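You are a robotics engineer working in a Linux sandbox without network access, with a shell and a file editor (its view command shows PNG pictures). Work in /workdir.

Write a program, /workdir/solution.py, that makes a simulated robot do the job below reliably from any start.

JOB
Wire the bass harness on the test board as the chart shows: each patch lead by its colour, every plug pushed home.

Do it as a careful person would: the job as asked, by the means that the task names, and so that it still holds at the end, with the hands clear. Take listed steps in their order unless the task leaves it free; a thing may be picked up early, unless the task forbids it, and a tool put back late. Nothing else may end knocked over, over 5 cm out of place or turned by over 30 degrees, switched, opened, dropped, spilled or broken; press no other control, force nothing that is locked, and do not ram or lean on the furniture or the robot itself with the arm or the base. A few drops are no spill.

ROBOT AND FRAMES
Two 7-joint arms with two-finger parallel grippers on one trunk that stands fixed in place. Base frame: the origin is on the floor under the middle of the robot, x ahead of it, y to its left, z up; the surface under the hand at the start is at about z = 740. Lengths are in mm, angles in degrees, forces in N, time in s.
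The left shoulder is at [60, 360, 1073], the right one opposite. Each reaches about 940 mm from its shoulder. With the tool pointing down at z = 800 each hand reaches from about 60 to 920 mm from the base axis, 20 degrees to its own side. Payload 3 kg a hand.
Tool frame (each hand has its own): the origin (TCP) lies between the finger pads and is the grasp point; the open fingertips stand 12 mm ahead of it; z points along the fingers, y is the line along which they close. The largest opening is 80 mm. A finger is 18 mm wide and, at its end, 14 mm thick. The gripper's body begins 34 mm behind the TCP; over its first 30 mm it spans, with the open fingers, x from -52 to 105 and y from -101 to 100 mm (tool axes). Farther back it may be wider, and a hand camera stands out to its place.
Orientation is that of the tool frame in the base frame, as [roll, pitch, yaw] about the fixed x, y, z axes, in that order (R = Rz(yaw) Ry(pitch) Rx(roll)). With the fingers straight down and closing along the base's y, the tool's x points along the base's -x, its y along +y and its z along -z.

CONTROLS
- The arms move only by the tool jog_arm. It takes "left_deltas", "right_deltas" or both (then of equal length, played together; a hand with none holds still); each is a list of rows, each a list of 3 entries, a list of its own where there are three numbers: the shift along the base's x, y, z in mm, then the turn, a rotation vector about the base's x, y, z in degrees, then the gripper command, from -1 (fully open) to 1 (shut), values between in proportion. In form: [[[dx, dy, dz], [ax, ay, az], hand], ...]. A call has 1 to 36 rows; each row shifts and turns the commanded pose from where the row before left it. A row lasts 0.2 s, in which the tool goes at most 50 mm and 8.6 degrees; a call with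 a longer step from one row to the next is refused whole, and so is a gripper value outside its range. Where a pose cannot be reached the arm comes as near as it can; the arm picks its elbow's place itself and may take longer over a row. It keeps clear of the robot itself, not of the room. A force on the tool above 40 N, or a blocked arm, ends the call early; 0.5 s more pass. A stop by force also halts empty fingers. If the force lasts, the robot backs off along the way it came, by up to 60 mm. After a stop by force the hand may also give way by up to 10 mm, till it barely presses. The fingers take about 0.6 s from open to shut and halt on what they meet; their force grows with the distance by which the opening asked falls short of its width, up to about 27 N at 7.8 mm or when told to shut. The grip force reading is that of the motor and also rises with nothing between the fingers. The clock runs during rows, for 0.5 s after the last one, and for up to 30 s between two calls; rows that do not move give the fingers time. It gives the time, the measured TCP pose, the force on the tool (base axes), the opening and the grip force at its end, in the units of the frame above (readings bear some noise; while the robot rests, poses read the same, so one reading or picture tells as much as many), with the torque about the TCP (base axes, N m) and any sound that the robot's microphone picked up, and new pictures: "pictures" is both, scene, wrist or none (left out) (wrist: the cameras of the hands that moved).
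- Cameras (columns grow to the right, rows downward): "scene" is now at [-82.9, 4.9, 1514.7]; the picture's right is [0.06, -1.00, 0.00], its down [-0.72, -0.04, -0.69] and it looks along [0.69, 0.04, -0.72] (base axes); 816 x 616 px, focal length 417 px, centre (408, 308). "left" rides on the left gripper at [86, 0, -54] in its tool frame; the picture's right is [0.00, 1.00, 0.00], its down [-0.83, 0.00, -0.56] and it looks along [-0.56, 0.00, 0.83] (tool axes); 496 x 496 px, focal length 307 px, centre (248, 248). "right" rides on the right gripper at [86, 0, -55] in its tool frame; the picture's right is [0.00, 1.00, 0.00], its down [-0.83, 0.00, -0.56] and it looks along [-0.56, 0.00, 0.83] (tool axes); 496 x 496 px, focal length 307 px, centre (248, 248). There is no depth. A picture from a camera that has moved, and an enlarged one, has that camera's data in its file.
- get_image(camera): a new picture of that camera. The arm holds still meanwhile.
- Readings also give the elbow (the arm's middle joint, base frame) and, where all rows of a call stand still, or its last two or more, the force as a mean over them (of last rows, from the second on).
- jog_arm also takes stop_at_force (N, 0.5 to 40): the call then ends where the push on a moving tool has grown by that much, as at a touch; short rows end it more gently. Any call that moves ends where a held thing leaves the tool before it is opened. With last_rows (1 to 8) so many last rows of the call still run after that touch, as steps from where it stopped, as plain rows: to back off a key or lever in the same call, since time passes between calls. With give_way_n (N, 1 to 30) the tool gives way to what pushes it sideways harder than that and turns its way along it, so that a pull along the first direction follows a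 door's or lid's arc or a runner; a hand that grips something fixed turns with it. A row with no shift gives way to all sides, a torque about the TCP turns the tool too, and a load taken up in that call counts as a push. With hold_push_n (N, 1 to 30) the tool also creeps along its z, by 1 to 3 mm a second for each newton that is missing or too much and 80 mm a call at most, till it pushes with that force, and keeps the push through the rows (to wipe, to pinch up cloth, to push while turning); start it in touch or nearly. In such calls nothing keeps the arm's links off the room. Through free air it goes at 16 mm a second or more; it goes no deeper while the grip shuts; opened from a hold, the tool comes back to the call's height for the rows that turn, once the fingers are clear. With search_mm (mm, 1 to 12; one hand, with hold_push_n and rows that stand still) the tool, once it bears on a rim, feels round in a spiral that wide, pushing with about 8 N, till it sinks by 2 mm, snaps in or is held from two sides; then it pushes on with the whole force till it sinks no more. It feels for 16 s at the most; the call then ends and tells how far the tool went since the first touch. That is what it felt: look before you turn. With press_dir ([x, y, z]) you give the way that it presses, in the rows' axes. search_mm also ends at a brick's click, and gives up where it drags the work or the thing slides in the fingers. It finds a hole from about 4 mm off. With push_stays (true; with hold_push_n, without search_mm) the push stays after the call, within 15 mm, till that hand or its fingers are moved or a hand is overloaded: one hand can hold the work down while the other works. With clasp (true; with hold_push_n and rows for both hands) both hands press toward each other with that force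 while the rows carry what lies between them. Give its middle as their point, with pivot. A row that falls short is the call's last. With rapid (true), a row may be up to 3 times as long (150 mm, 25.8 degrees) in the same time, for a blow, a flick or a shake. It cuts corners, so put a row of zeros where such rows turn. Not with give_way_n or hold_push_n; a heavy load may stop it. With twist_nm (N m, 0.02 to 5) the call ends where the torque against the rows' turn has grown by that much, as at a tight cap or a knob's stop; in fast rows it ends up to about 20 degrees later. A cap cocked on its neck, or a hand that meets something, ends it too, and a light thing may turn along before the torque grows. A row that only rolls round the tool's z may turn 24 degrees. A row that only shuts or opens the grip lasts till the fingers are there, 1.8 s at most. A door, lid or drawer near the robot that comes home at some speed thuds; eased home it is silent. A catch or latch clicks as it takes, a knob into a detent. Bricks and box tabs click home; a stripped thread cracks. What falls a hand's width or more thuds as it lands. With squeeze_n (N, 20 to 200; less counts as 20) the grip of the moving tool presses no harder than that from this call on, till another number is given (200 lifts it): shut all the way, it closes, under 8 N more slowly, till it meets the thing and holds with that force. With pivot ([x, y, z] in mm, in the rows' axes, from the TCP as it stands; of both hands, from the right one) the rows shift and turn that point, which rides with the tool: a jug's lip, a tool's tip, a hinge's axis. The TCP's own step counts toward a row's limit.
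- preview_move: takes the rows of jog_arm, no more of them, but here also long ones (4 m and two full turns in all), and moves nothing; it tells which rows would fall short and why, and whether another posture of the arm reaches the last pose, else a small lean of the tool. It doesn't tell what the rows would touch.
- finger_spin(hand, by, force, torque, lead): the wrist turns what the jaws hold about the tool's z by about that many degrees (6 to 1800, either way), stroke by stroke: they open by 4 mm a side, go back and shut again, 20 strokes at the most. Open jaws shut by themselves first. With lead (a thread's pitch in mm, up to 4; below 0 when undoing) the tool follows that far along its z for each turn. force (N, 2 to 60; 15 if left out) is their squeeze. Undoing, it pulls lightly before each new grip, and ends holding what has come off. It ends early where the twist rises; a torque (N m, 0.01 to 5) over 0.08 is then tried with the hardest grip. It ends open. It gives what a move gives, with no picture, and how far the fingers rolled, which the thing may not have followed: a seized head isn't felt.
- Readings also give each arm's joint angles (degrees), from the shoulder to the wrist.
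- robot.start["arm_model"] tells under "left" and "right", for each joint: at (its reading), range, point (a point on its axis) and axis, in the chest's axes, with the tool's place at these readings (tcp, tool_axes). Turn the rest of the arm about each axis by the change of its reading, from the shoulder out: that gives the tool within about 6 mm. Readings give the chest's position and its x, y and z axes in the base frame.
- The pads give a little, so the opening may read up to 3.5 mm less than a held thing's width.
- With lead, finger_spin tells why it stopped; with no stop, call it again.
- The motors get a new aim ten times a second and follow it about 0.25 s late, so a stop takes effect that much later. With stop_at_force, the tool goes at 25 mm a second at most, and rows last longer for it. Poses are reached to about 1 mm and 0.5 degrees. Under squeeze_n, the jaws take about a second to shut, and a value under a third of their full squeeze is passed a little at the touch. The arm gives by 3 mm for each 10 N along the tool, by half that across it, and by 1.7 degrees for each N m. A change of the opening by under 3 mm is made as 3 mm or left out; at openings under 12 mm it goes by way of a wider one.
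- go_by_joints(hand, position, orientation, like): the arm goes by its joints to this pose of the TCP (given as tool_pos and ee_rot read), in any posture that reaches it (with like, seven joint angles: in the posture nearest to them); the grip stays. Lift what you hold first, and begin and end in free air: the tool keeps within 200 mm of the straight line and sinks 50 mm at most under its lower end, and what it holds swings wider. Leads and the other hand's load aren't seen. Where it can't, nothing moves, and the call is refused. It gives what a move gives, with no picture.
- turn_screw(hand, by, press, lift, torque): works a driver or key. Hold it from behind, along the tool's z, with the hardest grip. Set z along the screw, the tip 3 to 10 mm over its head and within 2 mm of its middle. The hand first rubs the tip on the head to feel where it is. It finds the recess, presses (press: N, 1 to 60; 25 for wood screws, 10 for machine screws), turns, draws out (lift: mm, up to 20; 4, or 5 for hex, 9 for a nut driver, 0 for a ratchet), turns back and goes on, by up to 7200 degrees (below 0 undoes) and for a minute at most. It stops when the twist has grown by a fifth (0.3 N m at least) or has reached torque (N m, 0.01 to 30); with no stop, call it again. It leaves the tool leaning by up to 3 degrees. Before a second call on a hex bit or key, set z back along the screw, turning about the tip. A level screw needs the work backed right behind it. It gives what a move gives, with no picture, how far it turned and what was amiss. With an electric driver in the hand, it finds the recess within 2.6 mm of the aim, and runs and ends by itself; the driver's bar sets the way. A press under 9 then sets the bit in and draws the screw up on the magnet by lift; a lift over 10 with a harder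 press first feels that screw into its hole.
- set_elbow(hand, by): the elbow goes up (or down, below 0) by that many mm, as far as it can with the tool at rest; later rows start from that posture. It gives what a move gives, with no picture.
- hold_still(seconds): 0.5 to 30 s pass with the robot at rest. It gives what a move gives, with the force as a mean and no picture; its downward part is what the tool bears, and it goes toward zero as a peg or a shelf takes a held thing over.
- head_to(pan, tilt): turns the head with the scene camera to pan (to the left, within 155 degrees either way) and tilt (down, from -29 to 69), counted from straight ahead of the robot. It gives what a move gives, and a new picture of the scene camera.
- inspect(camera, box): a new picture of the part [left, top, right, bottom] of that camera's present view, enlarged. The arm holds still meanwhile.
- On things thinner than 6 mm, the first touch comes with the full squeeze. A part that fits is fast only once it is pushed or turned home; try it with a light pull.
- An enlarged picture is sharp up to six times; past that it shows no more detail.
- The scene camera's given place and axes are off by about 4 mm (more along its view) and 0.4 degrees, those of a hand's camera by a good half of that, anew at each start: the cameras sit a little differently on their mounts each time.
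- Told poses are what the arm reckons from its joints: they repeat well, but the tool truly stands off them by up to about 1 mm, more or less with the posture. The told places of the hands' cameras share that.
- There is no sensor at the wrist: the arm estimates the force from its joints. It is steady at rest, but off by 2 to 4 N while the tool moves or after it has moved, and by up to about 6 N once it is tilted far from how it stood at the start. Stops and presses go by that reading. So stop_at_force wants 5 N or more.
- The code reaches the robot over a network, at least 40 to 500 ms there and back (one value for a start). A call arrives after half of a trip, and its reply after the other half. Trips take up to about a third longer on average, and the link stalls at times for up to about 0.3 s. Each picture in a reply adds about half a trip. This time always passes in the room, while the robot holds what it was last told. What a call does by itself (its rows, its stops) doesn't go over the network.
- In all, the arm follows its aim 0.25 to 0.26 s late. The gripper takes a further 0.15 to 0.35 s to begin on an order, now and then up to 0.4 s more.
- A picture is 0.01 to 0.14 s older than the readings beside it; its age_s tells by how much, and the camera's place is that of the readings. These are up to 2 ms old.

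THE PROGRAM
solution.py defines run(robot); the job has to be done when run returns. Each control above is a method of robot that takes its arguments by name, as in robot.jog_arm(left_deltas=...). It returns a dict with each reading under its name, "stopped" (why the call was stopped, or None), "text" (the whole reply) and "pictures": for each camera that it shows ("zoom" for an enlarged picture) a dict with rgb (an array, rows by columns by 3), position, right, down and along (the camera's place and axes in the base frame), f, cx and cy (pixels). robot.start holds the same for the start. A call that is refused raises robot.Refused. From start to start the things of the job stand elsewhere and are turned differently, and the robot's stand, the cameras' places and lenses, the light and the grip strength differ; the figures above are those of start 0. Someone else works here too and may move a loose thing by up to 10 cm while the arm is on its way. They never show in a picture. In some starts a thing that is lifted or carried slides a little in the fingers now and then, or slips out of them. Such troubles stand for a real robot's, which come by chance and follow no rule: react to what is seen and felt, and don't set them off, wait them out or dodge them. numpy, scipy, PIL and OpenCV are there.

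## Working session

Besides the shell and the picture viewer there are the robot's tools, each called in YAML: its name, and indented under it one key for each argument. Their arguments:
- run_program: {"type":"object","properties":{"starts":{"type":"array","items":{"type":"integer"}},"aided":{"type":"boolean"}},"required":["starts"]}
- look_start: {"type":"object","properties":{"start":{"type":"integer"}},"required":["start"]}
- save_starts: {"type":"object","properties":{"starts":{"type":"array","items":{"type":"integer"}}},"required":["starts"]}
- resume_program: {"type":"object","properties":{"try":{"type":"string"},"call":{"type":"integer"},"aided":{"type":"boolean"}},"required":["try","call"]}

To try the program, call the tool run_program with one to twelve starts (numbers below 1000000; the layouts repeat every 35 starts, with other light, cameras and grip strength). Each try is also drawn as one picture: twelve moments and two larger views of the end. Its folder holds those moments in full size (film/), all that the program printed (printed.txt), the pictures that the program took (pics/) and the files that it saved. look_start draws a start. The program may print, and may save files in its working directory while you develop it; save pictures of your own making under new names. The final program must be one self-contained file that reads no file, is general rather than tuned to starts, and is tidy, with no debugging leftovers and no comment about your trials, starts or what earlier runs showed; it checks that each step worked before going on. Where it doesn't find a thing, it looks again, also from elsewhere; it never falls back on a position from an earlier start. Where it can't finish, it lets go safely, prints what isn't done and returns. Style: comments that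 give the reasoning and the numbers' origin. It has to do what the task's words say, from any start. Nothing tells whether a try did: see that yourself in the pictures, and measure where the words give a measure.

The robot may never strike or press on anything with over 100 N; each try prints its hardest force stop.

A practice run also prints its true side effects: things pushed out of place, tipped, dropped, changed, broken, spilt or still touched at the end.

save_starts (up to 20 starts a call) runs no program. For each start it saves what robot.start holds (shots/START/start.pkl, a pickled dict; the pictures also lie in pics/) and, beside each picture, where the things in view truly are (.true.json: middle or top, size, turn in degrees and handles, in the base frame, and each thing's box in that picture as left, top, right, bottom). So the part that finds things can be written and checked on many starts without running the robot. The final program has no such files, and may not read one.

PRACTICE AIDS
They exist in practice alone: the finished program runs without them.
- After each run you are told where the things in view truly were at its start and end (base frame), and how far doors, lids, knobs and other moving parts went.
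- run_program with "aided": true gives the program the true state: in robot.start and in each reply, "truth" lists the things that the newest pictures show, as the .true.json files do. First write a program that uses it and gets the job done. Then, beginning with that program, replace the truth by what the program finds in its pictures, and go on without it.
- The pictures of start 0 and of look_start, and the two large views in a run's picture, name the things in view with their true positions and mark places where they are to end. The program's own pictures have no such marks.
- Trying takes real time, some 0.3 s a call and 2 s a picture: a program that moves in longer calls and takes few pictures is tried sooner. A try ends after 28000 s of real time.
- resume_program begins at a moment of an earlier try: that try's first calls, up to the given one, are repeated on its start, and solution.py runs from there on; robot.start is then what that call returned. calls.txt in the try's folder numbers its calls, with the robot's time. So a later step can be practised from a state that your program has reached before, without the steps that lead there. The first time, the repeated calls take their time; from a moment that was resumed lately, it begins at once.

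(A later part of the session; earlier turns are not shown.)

run_program:
  starts: [1024,1025,1026,1027,1028,1029,1030,1031,1032,1033,1034]

```text
start 1024: the program ran to its end; ended at 621 s after 289 calls; force stops 0; side effects: none; picture: runs/039_start1024/film.png
truly, at the start (base frame, mm): red patch lead middle [560.0, 364.0, 744.0]; red plug middle [647.0, 421.0, 746.0], turned -69.0 degrees; red plug middle [661.0, 385.0, 746.0], turned -67.0 degrees; white patch lead middle [772.0, -350.0, 743.0]; white plug middle [843.0, -271.0, 746.0], turned -53.0 degrees; white plug middle [866.0, -301.0, 746.0], turned -53.0 degrees; blue patch lead middle [520.0, 361.0, 744.0]; blue plug middle [621.0, 326.0, 746.0], turned -119.0 degrees; blue plug middle [601.0, 294.0, 746.0], turned -119.0 degrees; green patch lead middle [619.0, -487.0, 743.0]; green plug middle [714.0, -439.0, 746.0], turned -74.0 degrees; green plug middle [725.0, -476.0, 746.0], turned -74.0 degrees
truly, at the end (base frame, mm): red patch lead middle [588.0, 120.0, 763.0]; red plug middle [679.0, 39.0, 780.0], turned 90.0 degrees; red plug middle [679.0, 203.0, 780.0], turned 90.0 degrees; white patch lead middle [583.0, 62.0, 762.0]; white plug middle [681.0, 3.0, 780.0], turned 90.0 degrees; white plug middle [681.0, 115.0, 780.0], turned 90.0 degrees; blue patch lead middle [583.0, -84.0, 762.0]; blue plug middle [681.0, -33.0, 780.0], turned -90.0 degrees; blue plug middle [681.0, -145.0, 780.0], turned -90.0 degrees; green patch lead middle [586.0, -151.0, 766.0]; green plug middle [681.0, -233.0, 780.0], turned 90.0 degrees; green plug middle [681.0, -69.0, 780.0], turned 90.0 degrees
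All eight plugs are home.

start 1025: the program ran to its end; ended at 654 s after 282 calls; force stops 0; side effects: none; picture: runs/039_start1025/film.png
truly, at the start (base frame, mm): red patch lead middle [661.0, 319.0, 743.0]; red plug middle [765.0, 310.0, 746.0], turned -106.0 degrees; red plug middle [754.0, 273.0, 746.0], turned -106.0 degrees; white patch lead middle [471.0, -425.0, 743.0]; white plug middle [556.0, -362.0, 746.0], turned -64.0 degrees; white plug middle [573.0, -397.0, 746.0], turned -64.0 degrees; blue patch lead middle [575.0, 202.0, 743.0]; blue plug middle [678.0, 230.0, 746.0], turned -85.0 degrees; blue plug middle [681.0, 192.0, 746.0], turned -85.0 degrees; green patch lead middle [588.0, -611.0, 743.0]; green plug middle [667.0, -540.0, 746.0], turned -58.0 degrees; green plug middle [687.0, -572.0, 746.0], turned -58.0 degrees
truly, at the end (base frame, mm): red patch lead middle [539.0, 21.0, 760.0]; red plug middle [629.0, -61.0, 780.0], turned 90.0 degrees; red plug middle [629.0, 103.0, 780.0], turned 90.0 degrees; white patch lead middle [533.0, -39.0, 760.0]; white plug middle [631.0, 15.0, 780.0], turned -90.0 degrees; white plug middle [631.0, -97.0, 780.0], turned -90.0 degrees; blue patch lead middle [533.0, -184.0, 761.0]; blue plug middle [632.0, -133.0, 780.0], turned -90.0 degrees; blue plug middle [632.0, -245.0, 780.0], turned -90.0 degrees; green patch lead middle [537.0, -250.0, 766.0]; green plug middle [632.0, -169.0, 780.0], turned -90.0 degrees; green plug middle [632.0, -333.0, 780.0], turned -90.0 degrees
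All eight plugs are home.

start 1026: the program ran to its end; ended at 640 s after 284 calls; force stops 0; side effects: none; picture: runs/039_start1026/film.png
truly, at the start (base frame, mm): red patch lead middle [576.0, 300.0, 743.0]; red plug middle [669.0, 347.0, 746.0], turned -74.0 degrees; red plug middle [679.0, 311.0, 746.0], turned -74.0 degrees; white patch lead middle [580.0, -447.0, 743.0]; white plug middle [661.0, -378.0, 746.0], turned -60.0 degrees; white plug middle [680.0, -411.0, 746.0], turned -60.0 degrees; blue patch lead middle [742.0, 222.0, 743.0]; blue plug middle [833.0, 275.0, 746.0], turned -66.0 degrees; blue plug middle [848.0, 240.0, 746.0], turned -66.0 degrees; green patch lead middle [791.0, -461.0, 743.0]; green plug middle [895.0, -441.0, 746.0], turned -89.0 degrees; green plug middle [895.0, -479.0, 746.0], turned -89.0 degrees
truly, at the end (base frame, mm): red patch lead middle [639.0, 71.0, 759.0]; red plug middle [729.0, 153.0, 780.0], turned -90.0 degrees; red plug middle [729.0, -11.0, 780.0], turned -90.0 degrees; white patch lead middle [634.0, 12.0, 764.0]; white plug middle [731.0, -47.0, 780.0], turned 90.0 degrees; white plug middle [731.0, 65.0, 780.0], turned 90.0 degrees; blue patch lead middle [633.0, -134.0, 759.0]; blue plug middle [731.0, -83.0, 780.0], turned -90.0 degrees; blue plug middle [731.0, -195.0, 780.0], turned -90.0 degrees; green patch lead middle [638.0, -200.0, 762.0]; green plug middle [731.0, -119.0, 780.0], turned -90.0 degrees; green plug middle [731.0, -283.0, 780.0], turned -91.0 degrees
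All eight plugs are home.

start 1027: the program ran to its end; ended at 579 s after 267 calls; force stops 0; side effects: none; picture: runs/039_start1027/film.png
truly, at the start (base frame, mm): red patch lead middle [639.0, 285.0, 743.0]; red plug middle [729.0, 336.0, 746.0], turned -71.0 degrees; red plug middle [742.0, 300.0, 746.0], turned -71.0 degrees; white patch lead middle [564.0, -427.0, 743.0]; white plug middle [669.0, -411.0, 746.0], turned -91.0 degrees; white plug middle [668.0, -449.0, 746.0], turned -91.0 degrees; blue patch lead middle [751.0, 76.0, 797.0]; blue plug middle [829.0, 102.0, 746.0], turned -88.0 degrees; blue plug middle [830.0, 64.0, 746.0], turned -88.0 degrees; green patch lead middle [729.0, -494.0, 743.0]; green plug middle [810.0, -558.0, 746.0], turned -126.0 degrees
truly, at the end (base frame, mm): red patch lead middle [587.0, 22.0, 764.0]; red plug middle [679.0, 103.0, 780.0], turned -90.0 degrees; red plug middle [679.0, -61.0, 780.0], turned -90.0 degrees; white patch lead middle [581.0, -43.0, 769.0]; white plug middle [681.0, -97.0, 780.0], turned 90.0 degrees; white plug middle [681.0, 15.0, 780.0], turned 90.0 degrees; blue patch lead middle [586.0, -193.0, 754.0]; blue plug middle [682.0, -245.0, 780.0], turned 90.0 degrees; blue plug middle [682.0, -133.0, 780.0], turned 90.0 degrees; green patch lead middle [588.0, -256.0, 762.0]; green plug middle [681.0, -169.0, 780.0], turned -90.0 degrees; green plug middle [682.0, -333.0, 780.0], turned -90.0 degrees
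All eight plugs are home.

start 1028: the program ran to its end; ended at 596 s after 281 calls; force stops 0; side effects: none; picture: runs/039_start1028/film.png
truly, at the start (base frame, mm): red patch lead middle [619.0, 338.0, 743.0]; red plug middle [709.0, 389.0, 746.0], turned -72.0 degrees; red plug middle [721.0, 353.0, 746.0], turned -72.0 degrees; white patch lead middle [493.0, -370.0, 743.0]; white plug middle [599.0, -378.0, 746.0], turned -105.0 degrees; white plug middle [589.0, -415.0, 746.0], turned -105.0 degrees; blue patch lead middle [480.0, 128.0, 743.0]; blue plug middle [560.0, 198.0, 746.0], turned -60.0 degrees; blue plug middle [579.0, 165.0, 746.0], turned -60.0 degrees; green patch lead middle [655.0, -429.0, 743.0]; green plug middle [754.0, -388.0, 746.0], turned -83.0 degrees; green plug middle [759.0, -426.0, 746.0], turned -83.0 degrees
truly, at the end (base frame, mm): red patch lead middle [538.0, 71.0, 760.0]; red plug middle [629.0, 153.0, 780.0], turned -90.0 degrees; white patch lead middle [532.0, 9.0, 761.0]; blue patch lead middle [532.0, -140.0, 760.0]; blue plug middle [631.0, -83.0, 780.0], turned -90.0 degrees; blue plug middle [631.0, -195.0, 780.0], turned -90.0 degrees; green patch lead middle [537.0, -202.0, 763.0]; green plug middle [631.0, -119.0, 780.0], turned -90.0 degrees; green plug middle [631.0, -283.0, 780.0], turned -90.0 degrees
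All eight plugs are home.

start 1029: the program ran to its end; ended at 588 s after 280 calls; force stops 0; side effects: none; picture: runs/039_start1029/film.png
truly, at the start (base frame, mm): red patch lead middle [532.0, 510.0, 743.0]; red plug middle [627.0, 469.0, 746.0], turned -124.0 degrees; red plug middle [605.0, 437.0, 746.0], turned -124.0 degrees; white patch lead middle [469.0, -275.0, 743.0]; white plug middle [575.0, -273.0, 746.0], turned -99.0 degrees; white plug middle [569.0, -311.0, 746.0], turned -99.0 degrees; blue patch lead middle [588.0, 392.0, 743.0]; blue plug middle [694.0, 379.0, 746.0], turned -107.0 degrees; blue plug middle [682.0, 343.0, 746.0], turned -107.0 degrees; green patch lead middle [577.0, -421.0, 743.0]; green plug middle [678.0, -387.0, 746.0], turned -82.0 degrees; green plug middle [683.0, -425.0, 746.0], turned -82.0 degrees; wiring chart middle [824.0, -7.0, 873.0], turned -91.0 degrees
truly, at the end (base frame, mm): red patch lead middle [488.0, 171.0, 762.0]; red plug middle [579.0, 89.0, 780.0], turned 90.0 degrees; red plug middle [579.0, 253.0, 780.0], turned 90.0 degrees; white patch lead middle [483.0, 112.0, 761.0]; white plug middle [581.0, 165.0, 780.0], turned -90.0 degrees; white plug middle [581.0, 53.0, 780.0], turned -90.0 degrees; blue patch lead middle [483.0, -38.0, 759.0]; blue plug middle [581.0, -95.0, 780.0], turned 90.0 degrees; blue plug middle [581.0, 17.0, 780.0], turned 90.0 degrees; green patch lead middle [486.0, -102.0, 769.0]; green plug middle [582.0, -183.0, 780.0], turned 90.0 degrees; green plug middle [581.0, -19.0, 780.0], turned 90.0 degrees
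All eight plugs are home.

start 1030: the program ran to its end; ended at 629 s after 279 calls; force stops 0; side effects: none; picture: runs/039_start1030/film.png
truly, at the start (base frame, mm): red patch lead middle [739.0, 302.0, 743.0]; red plug middle [841.0, 314.0, 746.0], turned -94.0 degrees; red plug middle [839.0, 276.0, 746.0], turned -94.0 degrees; white patch lead middle [534.0, -425.0, 743.0]; white plug middle [615.0, -357.0, 746.0], turned -61.0 degrees; white plug middle [634.0, -390.0, 746.0], turned -61.0 degrees; blue patch lead middle [520.0, 197.0, 743.0]; blue plug middle [626.0, 201.0, 746.0], turned -98.0 degrees; blue plug middle [620.0, 164.0, 746.0], turned -98.0 degrees; green patch lead middle [759.0, -482.0, 743.0]; green plug middle [840.0, -413.0, 746.0], turned -60.0 degrees; green plug middle [859.0, -446.0, 746.0], turned -60.0 degrees; wiring chart middle [906.0, -30.0, 873.0], turned -89.0 degrees
truly, at the end (base frame, mm): red patch lead middle [588.0, 71.0, 763.0]; red plug middle [679.0, -11.0, 780.0], turned 90.0 degrees; red plug middle [679.0, 153.0, 780.0], turned 90.0 degrees; white patch lead middle [584.0, 13.0, 763.0]; white plug middle [681.0, -47.0, 780.0], turned 90.0 degrees; white plug middle [681.0, 65.0, 780.0], turned 90.0 degrees; blue patch lead middle [583.0, -138.0, 759.0]; blue plug middle [681.0, -83.0, 780.0], turned -90.0 degrees; blue plug middle [681.0, -195.0, 780.0], turned -90.0 degrees; green patch lead middle [587.0, -202.0, 764.0]; green plug middle [681.0, -119.0, 780.0], turned -90.0 degrees; green plug middle [681.0, -283.0, 780.0], turned -90.0 degrees
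All eight plugs are home.

start 1031: the program ran to its end; ended at 716 s after 327 calls; force stops 0; side effects: none; picture: runs/039_start1031/film.png
truly, at the start (base frame, mm): red patch lead middle [658.0, 342.0, 743.0]; red plug middle [761.0, 347.0, 746.0], turned -98.0 degrees; red plug middle [756.0, 310.0, 746.0], turned -98.0 degrees; white patch lead middle [691.0, -391.0, 743.0]; white plug middle [795.0, -381.0, 746.0], turned -126.0 degrees; white plug middle [773.0, -412.0, 746.0], turned -126.0 degrees; blue patch lead middle [721.0, 179.0, 743.0]; blue plug middle [824.0, 204.0, 746.0], turned -87.0 degrees; blue plug middle [826.0, 166.0, 746.0], turned -87.0 degrees; green patch lead middle [512.0, -508.0, 743.0]; green plug middle [614.0, -477.0, 746.0], turned -83.0 degrees; green plug middle [618.0, -514.0, 746.0], turned -83.0 degrees; wiring chart middle [856.0, -80.0, 873.0], turned -84.0 degrees
truly, at the end (base frame, mm): red patch lead middle [536.0, 20.0, 770.0]; red plug middle [629.0, -61.0, 780.0], turned 90.0 degrees; red plug middle [629.0, 103.0, 780.0], turned 90.0 degrees; white patch lead middle [539.0, -49.0, 765.0]; white plug middle [631.0, 15.0, 780.0], turned -90.0 degrees; white plug middle [631.0, -97.0, 780.0], turned 90.0 degrees; blue patch lead middle [533.0, -191.0, 759.0]; blue plug middle [631.0, -133.0, 780.0], turned -90.0 degrees; blue plug middle [631.0, -245.0, 780.0], turned -90.0 degrees; green patch lead middle [540.0, -251.0, 760.0]; green plug middle [631.0, -169.0, 780.0], turned -90.0 degrees; green plug middle [631.0, -333.0, 780.0], turned -90.0 degrees
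All eight plugs are home.

start 1032: the program ran to its end; ended at 649 s after 291 calls; force stops 0; side effects: none; picture: runs/039_start1032/film.png
truly, at the start (base frame, mm): red patch lead middle [760.0, 373.0, 743.0]; red plug middle [857.0, 340.0, 746.0], turned -117.0 degrees; red plug middle [840.0, 305.0, 746.0], turned -117.0 degrees; white patch lead middle [710.0, -371.0, 743.0]; white plug middle [799.0, -331.0, 746.0], turned -61.0 degrees; white plug middle [818.0, -364.0, 746.0], turned -61.0 degrees; blue patch lead middle [643.0, 325.0, 743.0]; blue plug middle [747.0, 345.0, 746.0], turned -90.0 degrees; blue plug middle [747.0, 307.0, 746.0], turned -90.0 degrees; green patch lead middle [659.0, -421.0, 743.0]; green plug middle [764.0, -404.0, 746.0], turned -91.0 degrees; green plug middle [763.0, -442.0, 746.0], turned -91.0 degrees
truly, at the end (base frame, mm): red patch lead middle [587.0, 118.0, 767.0]; red plug middle [679.0, 39.0, 780.0], turned 90.0 degrees; red plug middle [679.0, 203.0, 780.0], turned 90.0 degrees; white patch lead middle [584.0, 45.0, 763.0]; white plug middle [681.0, 3.0, 780.0], turned 90.0 degrees; white plug middle [681.0, 115.0, 780.0], turned 90.0 degrees; blue patch lead middle [582.0, -88.0, 762.0]; blue plug middle [681.0, -145.0, 780.0], turned 90.0 degrees; blue plug middle [681.0, -33.0, 780.0], turned 90.0 degrees; green patch lead middle [604.0, -144.0, 764.0]; green plug middle [681.0, -233.0, 780.0], turned -90.0 degrees; green plug middle [681.0, -69.0, 780.0], turned -91.0 degrees
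All eight plugs are home.

start 1033: the program ran to its end; ended at 740 s after 332 calls; force stops 1, the hardest at 40 N; side effects: none; picture: runs/039_start1033/film.png
truly, at the start (base frame, mm): red patch lead middle [814.0, 235.0, 743.0]; red plug middle [896.0, 298.0, 746.0], turned -66.0 degrees; red plug middle [913.0, 265.0, 746.0], turned -62.0 degrees; white patch lead middle [584.0, -435.0, 743.0]; white plug middle [685.0, -403.0, 746.0], turned -83.0 degrees; white plug middle [690.0, -440.0, 746.0], turned -83.0 degrees; blue patch lead middle [787.0, 209.0, 746.0]; blue plug middle [890.0, 186.0, 746.0], turned -112.0 degrees; blue plug middle [875.0, 150.0, 746.0], turned -114.0 degrees; green patch lead middle [815.0, -529.0, 743.0]; green plug middle [903.0, -470.0, 746.0], turned -67.0 degrees; green plug middle [918.0, -505.0, 746.0], turned -67.0 degrees
truly, at the end (base frame, mm): red patch lead middle [639.0, 22.0, 759.0]; red plug middle [729.0, 103.0, 780.0], turned -90.0 degrees; red plug middle [729.0, -61.0, 780.0], turned -91.0 degrees; white patch lead middle [644.0, -38.0, 762.0]; white plug middle [731.0, 15.0, 780.0], turned 90.0 degrees; white plug middle [732.0, -97.0, 780.0], turned 90.0 degrees; blue patch lead middle [634.0, -195.0, 758.0]; blue plug middle [732.0, -133.0, 780.0], turned -90.0 degrees; blue plug middle [732.0, -245.0, 780.0], turned -90.0 degrees; green patch lead middle [637.0, -250.0, 763.0]; green plug middle [732.0, -169.0, 780.0], turned -90.0 degrees; green plug middle [732.0, -333.0, 780.0], turned -91.0 degrees
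Trying again: the fingers came down on something.
All eight plugs are home.

start 1034: the program ran to its end; ended at 602 s after 274 calls; force stops 0; side effects: none; picture: runs/039_start1034/film.png
truly, at the start (base frame, mm): red patch lead middle [681.0, 298.0, 743.0]; red plug middle [772.0, 347.0, 746.0], turned -72.0 degrees; red plug middle [783.0, 311.0, 746.0], turned -72.0 degrees; white patch lead middle [577.0, -265.0, 743.0]; white plug middle [681.0, -243.0, 746.0], turned -89.0 degrees; white plug middle [682.0, -281.0, 746.0], turned -89.0 degrees; blue patch lead middle [825.0, 166.0, 770.0]; blue plug middle [915.0, 168.0, 746.0], turned -94.0 degrees; blue plug middle [913.0, 131.0, 746.0], turned -94.0 degrees; green patch lead middle [825.0, -479.0, 743.0]; green plug middle [915.0, -424.0, 746.0], turned -69.0 degrees; green plug middle [929.0, -459.0, 746.0], turned -69.0 degrees
truly, at the end (base frame, mm): red patch lead middle [638.0, 71.0, 761.0]; red plug middle [729.0, 153.0, 780.0], turned -90.0 degrees; red plug middle [729.0, -11.0, 780.0], turned -90.0 degrees; white patch lead middle [632.0, 9.0, 763.0]; white plug middle [731.0, -47.0, 780.0], turned 90.0 degrees; white plug middle [731.0, 65.0, 780.0], turned 90.0 degrees; blue patch lead middle [654.0, -143.0, 761.0]; blue plug middle [731.0, -195.0, 780.0], turned -90.0 degrees; blue plug middle [731.0, -83.0, 780.0], turned -90.0 degrees; green patch lead middle [637.0, -202.0, 763.0]; green plug middle [731.0, -119.0, 780.0], turned -90.0 degrees; green plug middle [731.0, -283.0, 780.0], turned -90.0 degrees
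All eight plugs are home.
```

```bash
cd /workdir && cat tools/ends.py | head -50; python3 tools/ends.py 39 1028 1031 1033; ls runs/039_start1028/pics | tail -8; echo; cat runs/039_start1033/printed.txt; grep -n -i -E "force|stop" runs/039_start1033/calls.txt | head -20
```

```text
# ends.py RUN start... : the two last zooms (socket checks) of each start
import sys,glob,cv2
sys.path.insert(0,'tools');from mont import mont
ims=[];n=[]
for s in sys.argv[2:]:
    fs=sorted(glob.glob('runs/%03d_start%s/pics/*_zoom.png'%(int(sys.argv[1]),s)),key=lambda f:int(f.split('/')[-1].split('_')[0]))[-2:]
    for f in fs[::-1]:
        i=cv2.resize(cv2.imread(f),(370,370));ims.append(i[110:290]);n.append(s)
mont(ims,4,'v/a.png',n)
300_right.json
300_right.png
307_zoom.json
307_zoom.png
319_zoom.json
319_zoom.png
322_zoom.json
322_zoom.png

Trying again: the fingers came down on something.
All eight plugs are home.
```

View /workdir/runs/039_start1028/film.png

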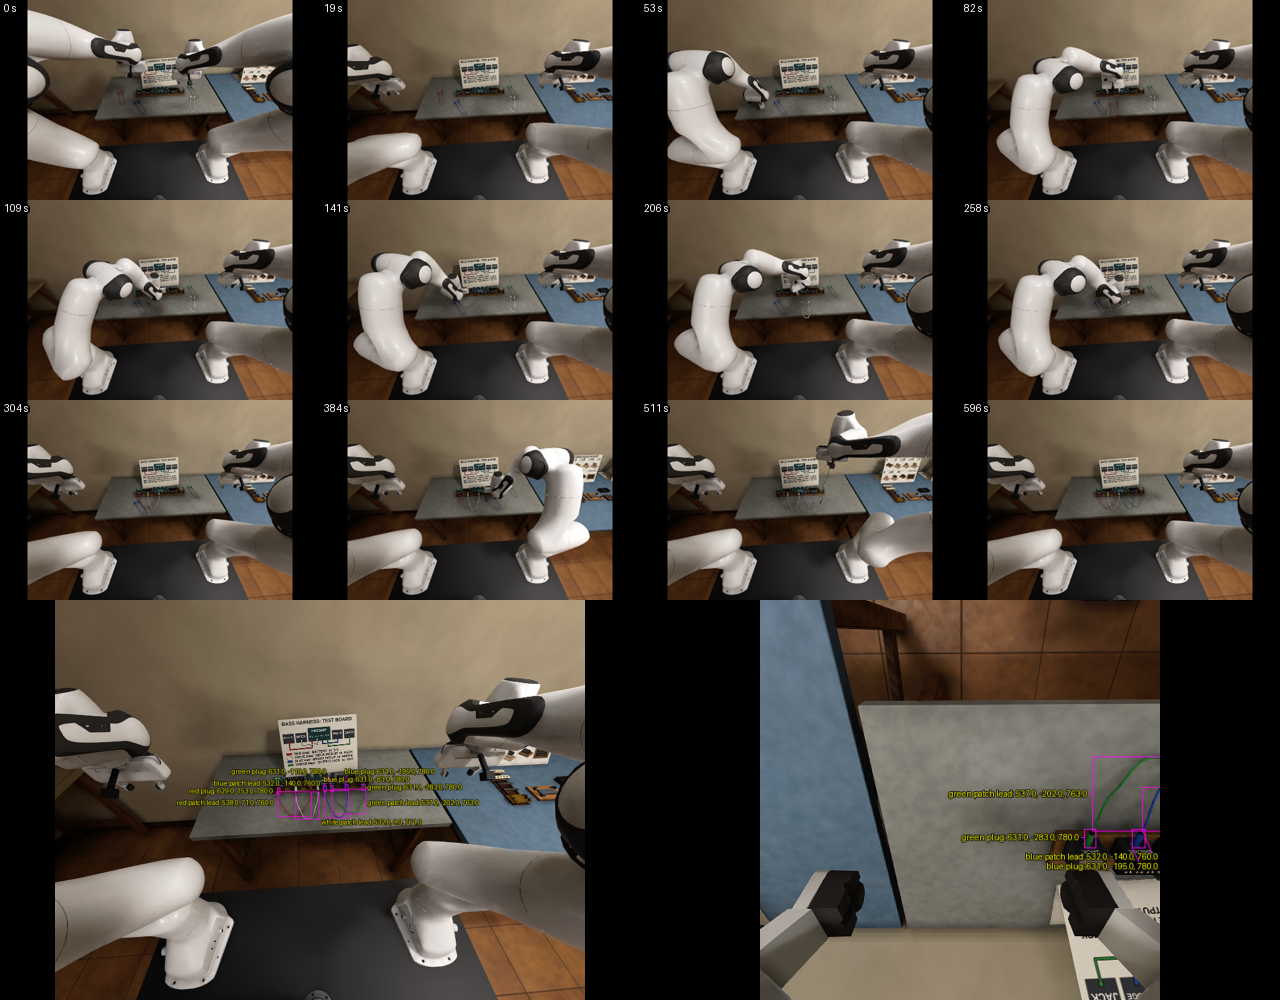

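View /workdir/v/a.png

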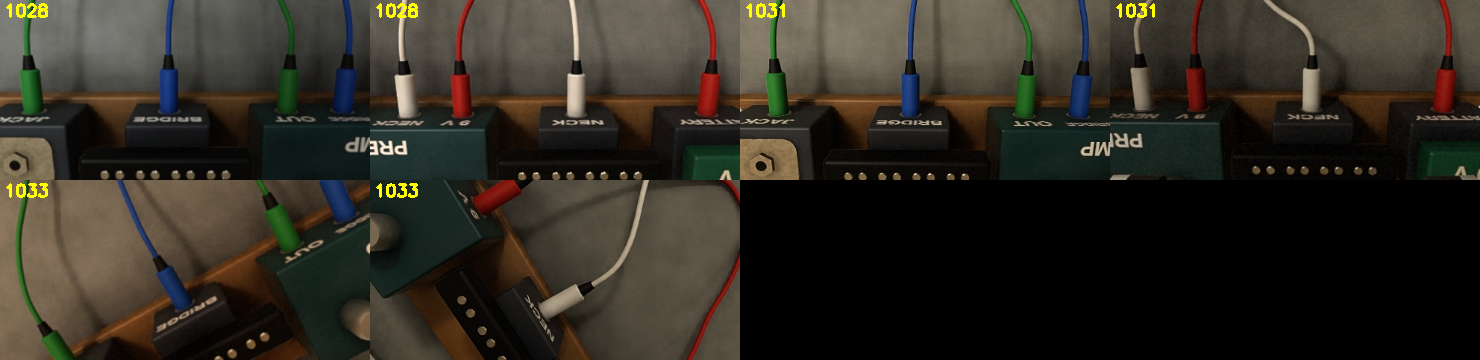

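```bash
cd /workdir && head -5 runs/039_start1033/calls.txt; ls runs/039_start1033; for s in 036_start1003 036_start1008 038_start1018 039_start1033; do echo == $s; cat runs/$s/printed.txt; done; md5sum solution.py final_036.py
```

```text
1 3.2 s jog_arm
2 5.4 s jog_arm
3 5.5 s get_image
4 5.7 s inspect
5 12.1 s jog_arm
calls.txt
film
film.png
pics
printed.txt
solution.py
== 036_start1003
All eight plugs are home.
== 036_start1008
Trying again: the right arm met with a force.
All eight plugs are home.
== 038_start1018
Trying again: the left arm met with a force.
All eight plugs are home.
== 039_start1033
Trying again: the fingers came down on something.
All eight plugs are home.
d37267d696ac1ea0f0665d21216c70ec  solution.py
d37267d696ac1ea0f0665d21216c70ec  final_036.py
```

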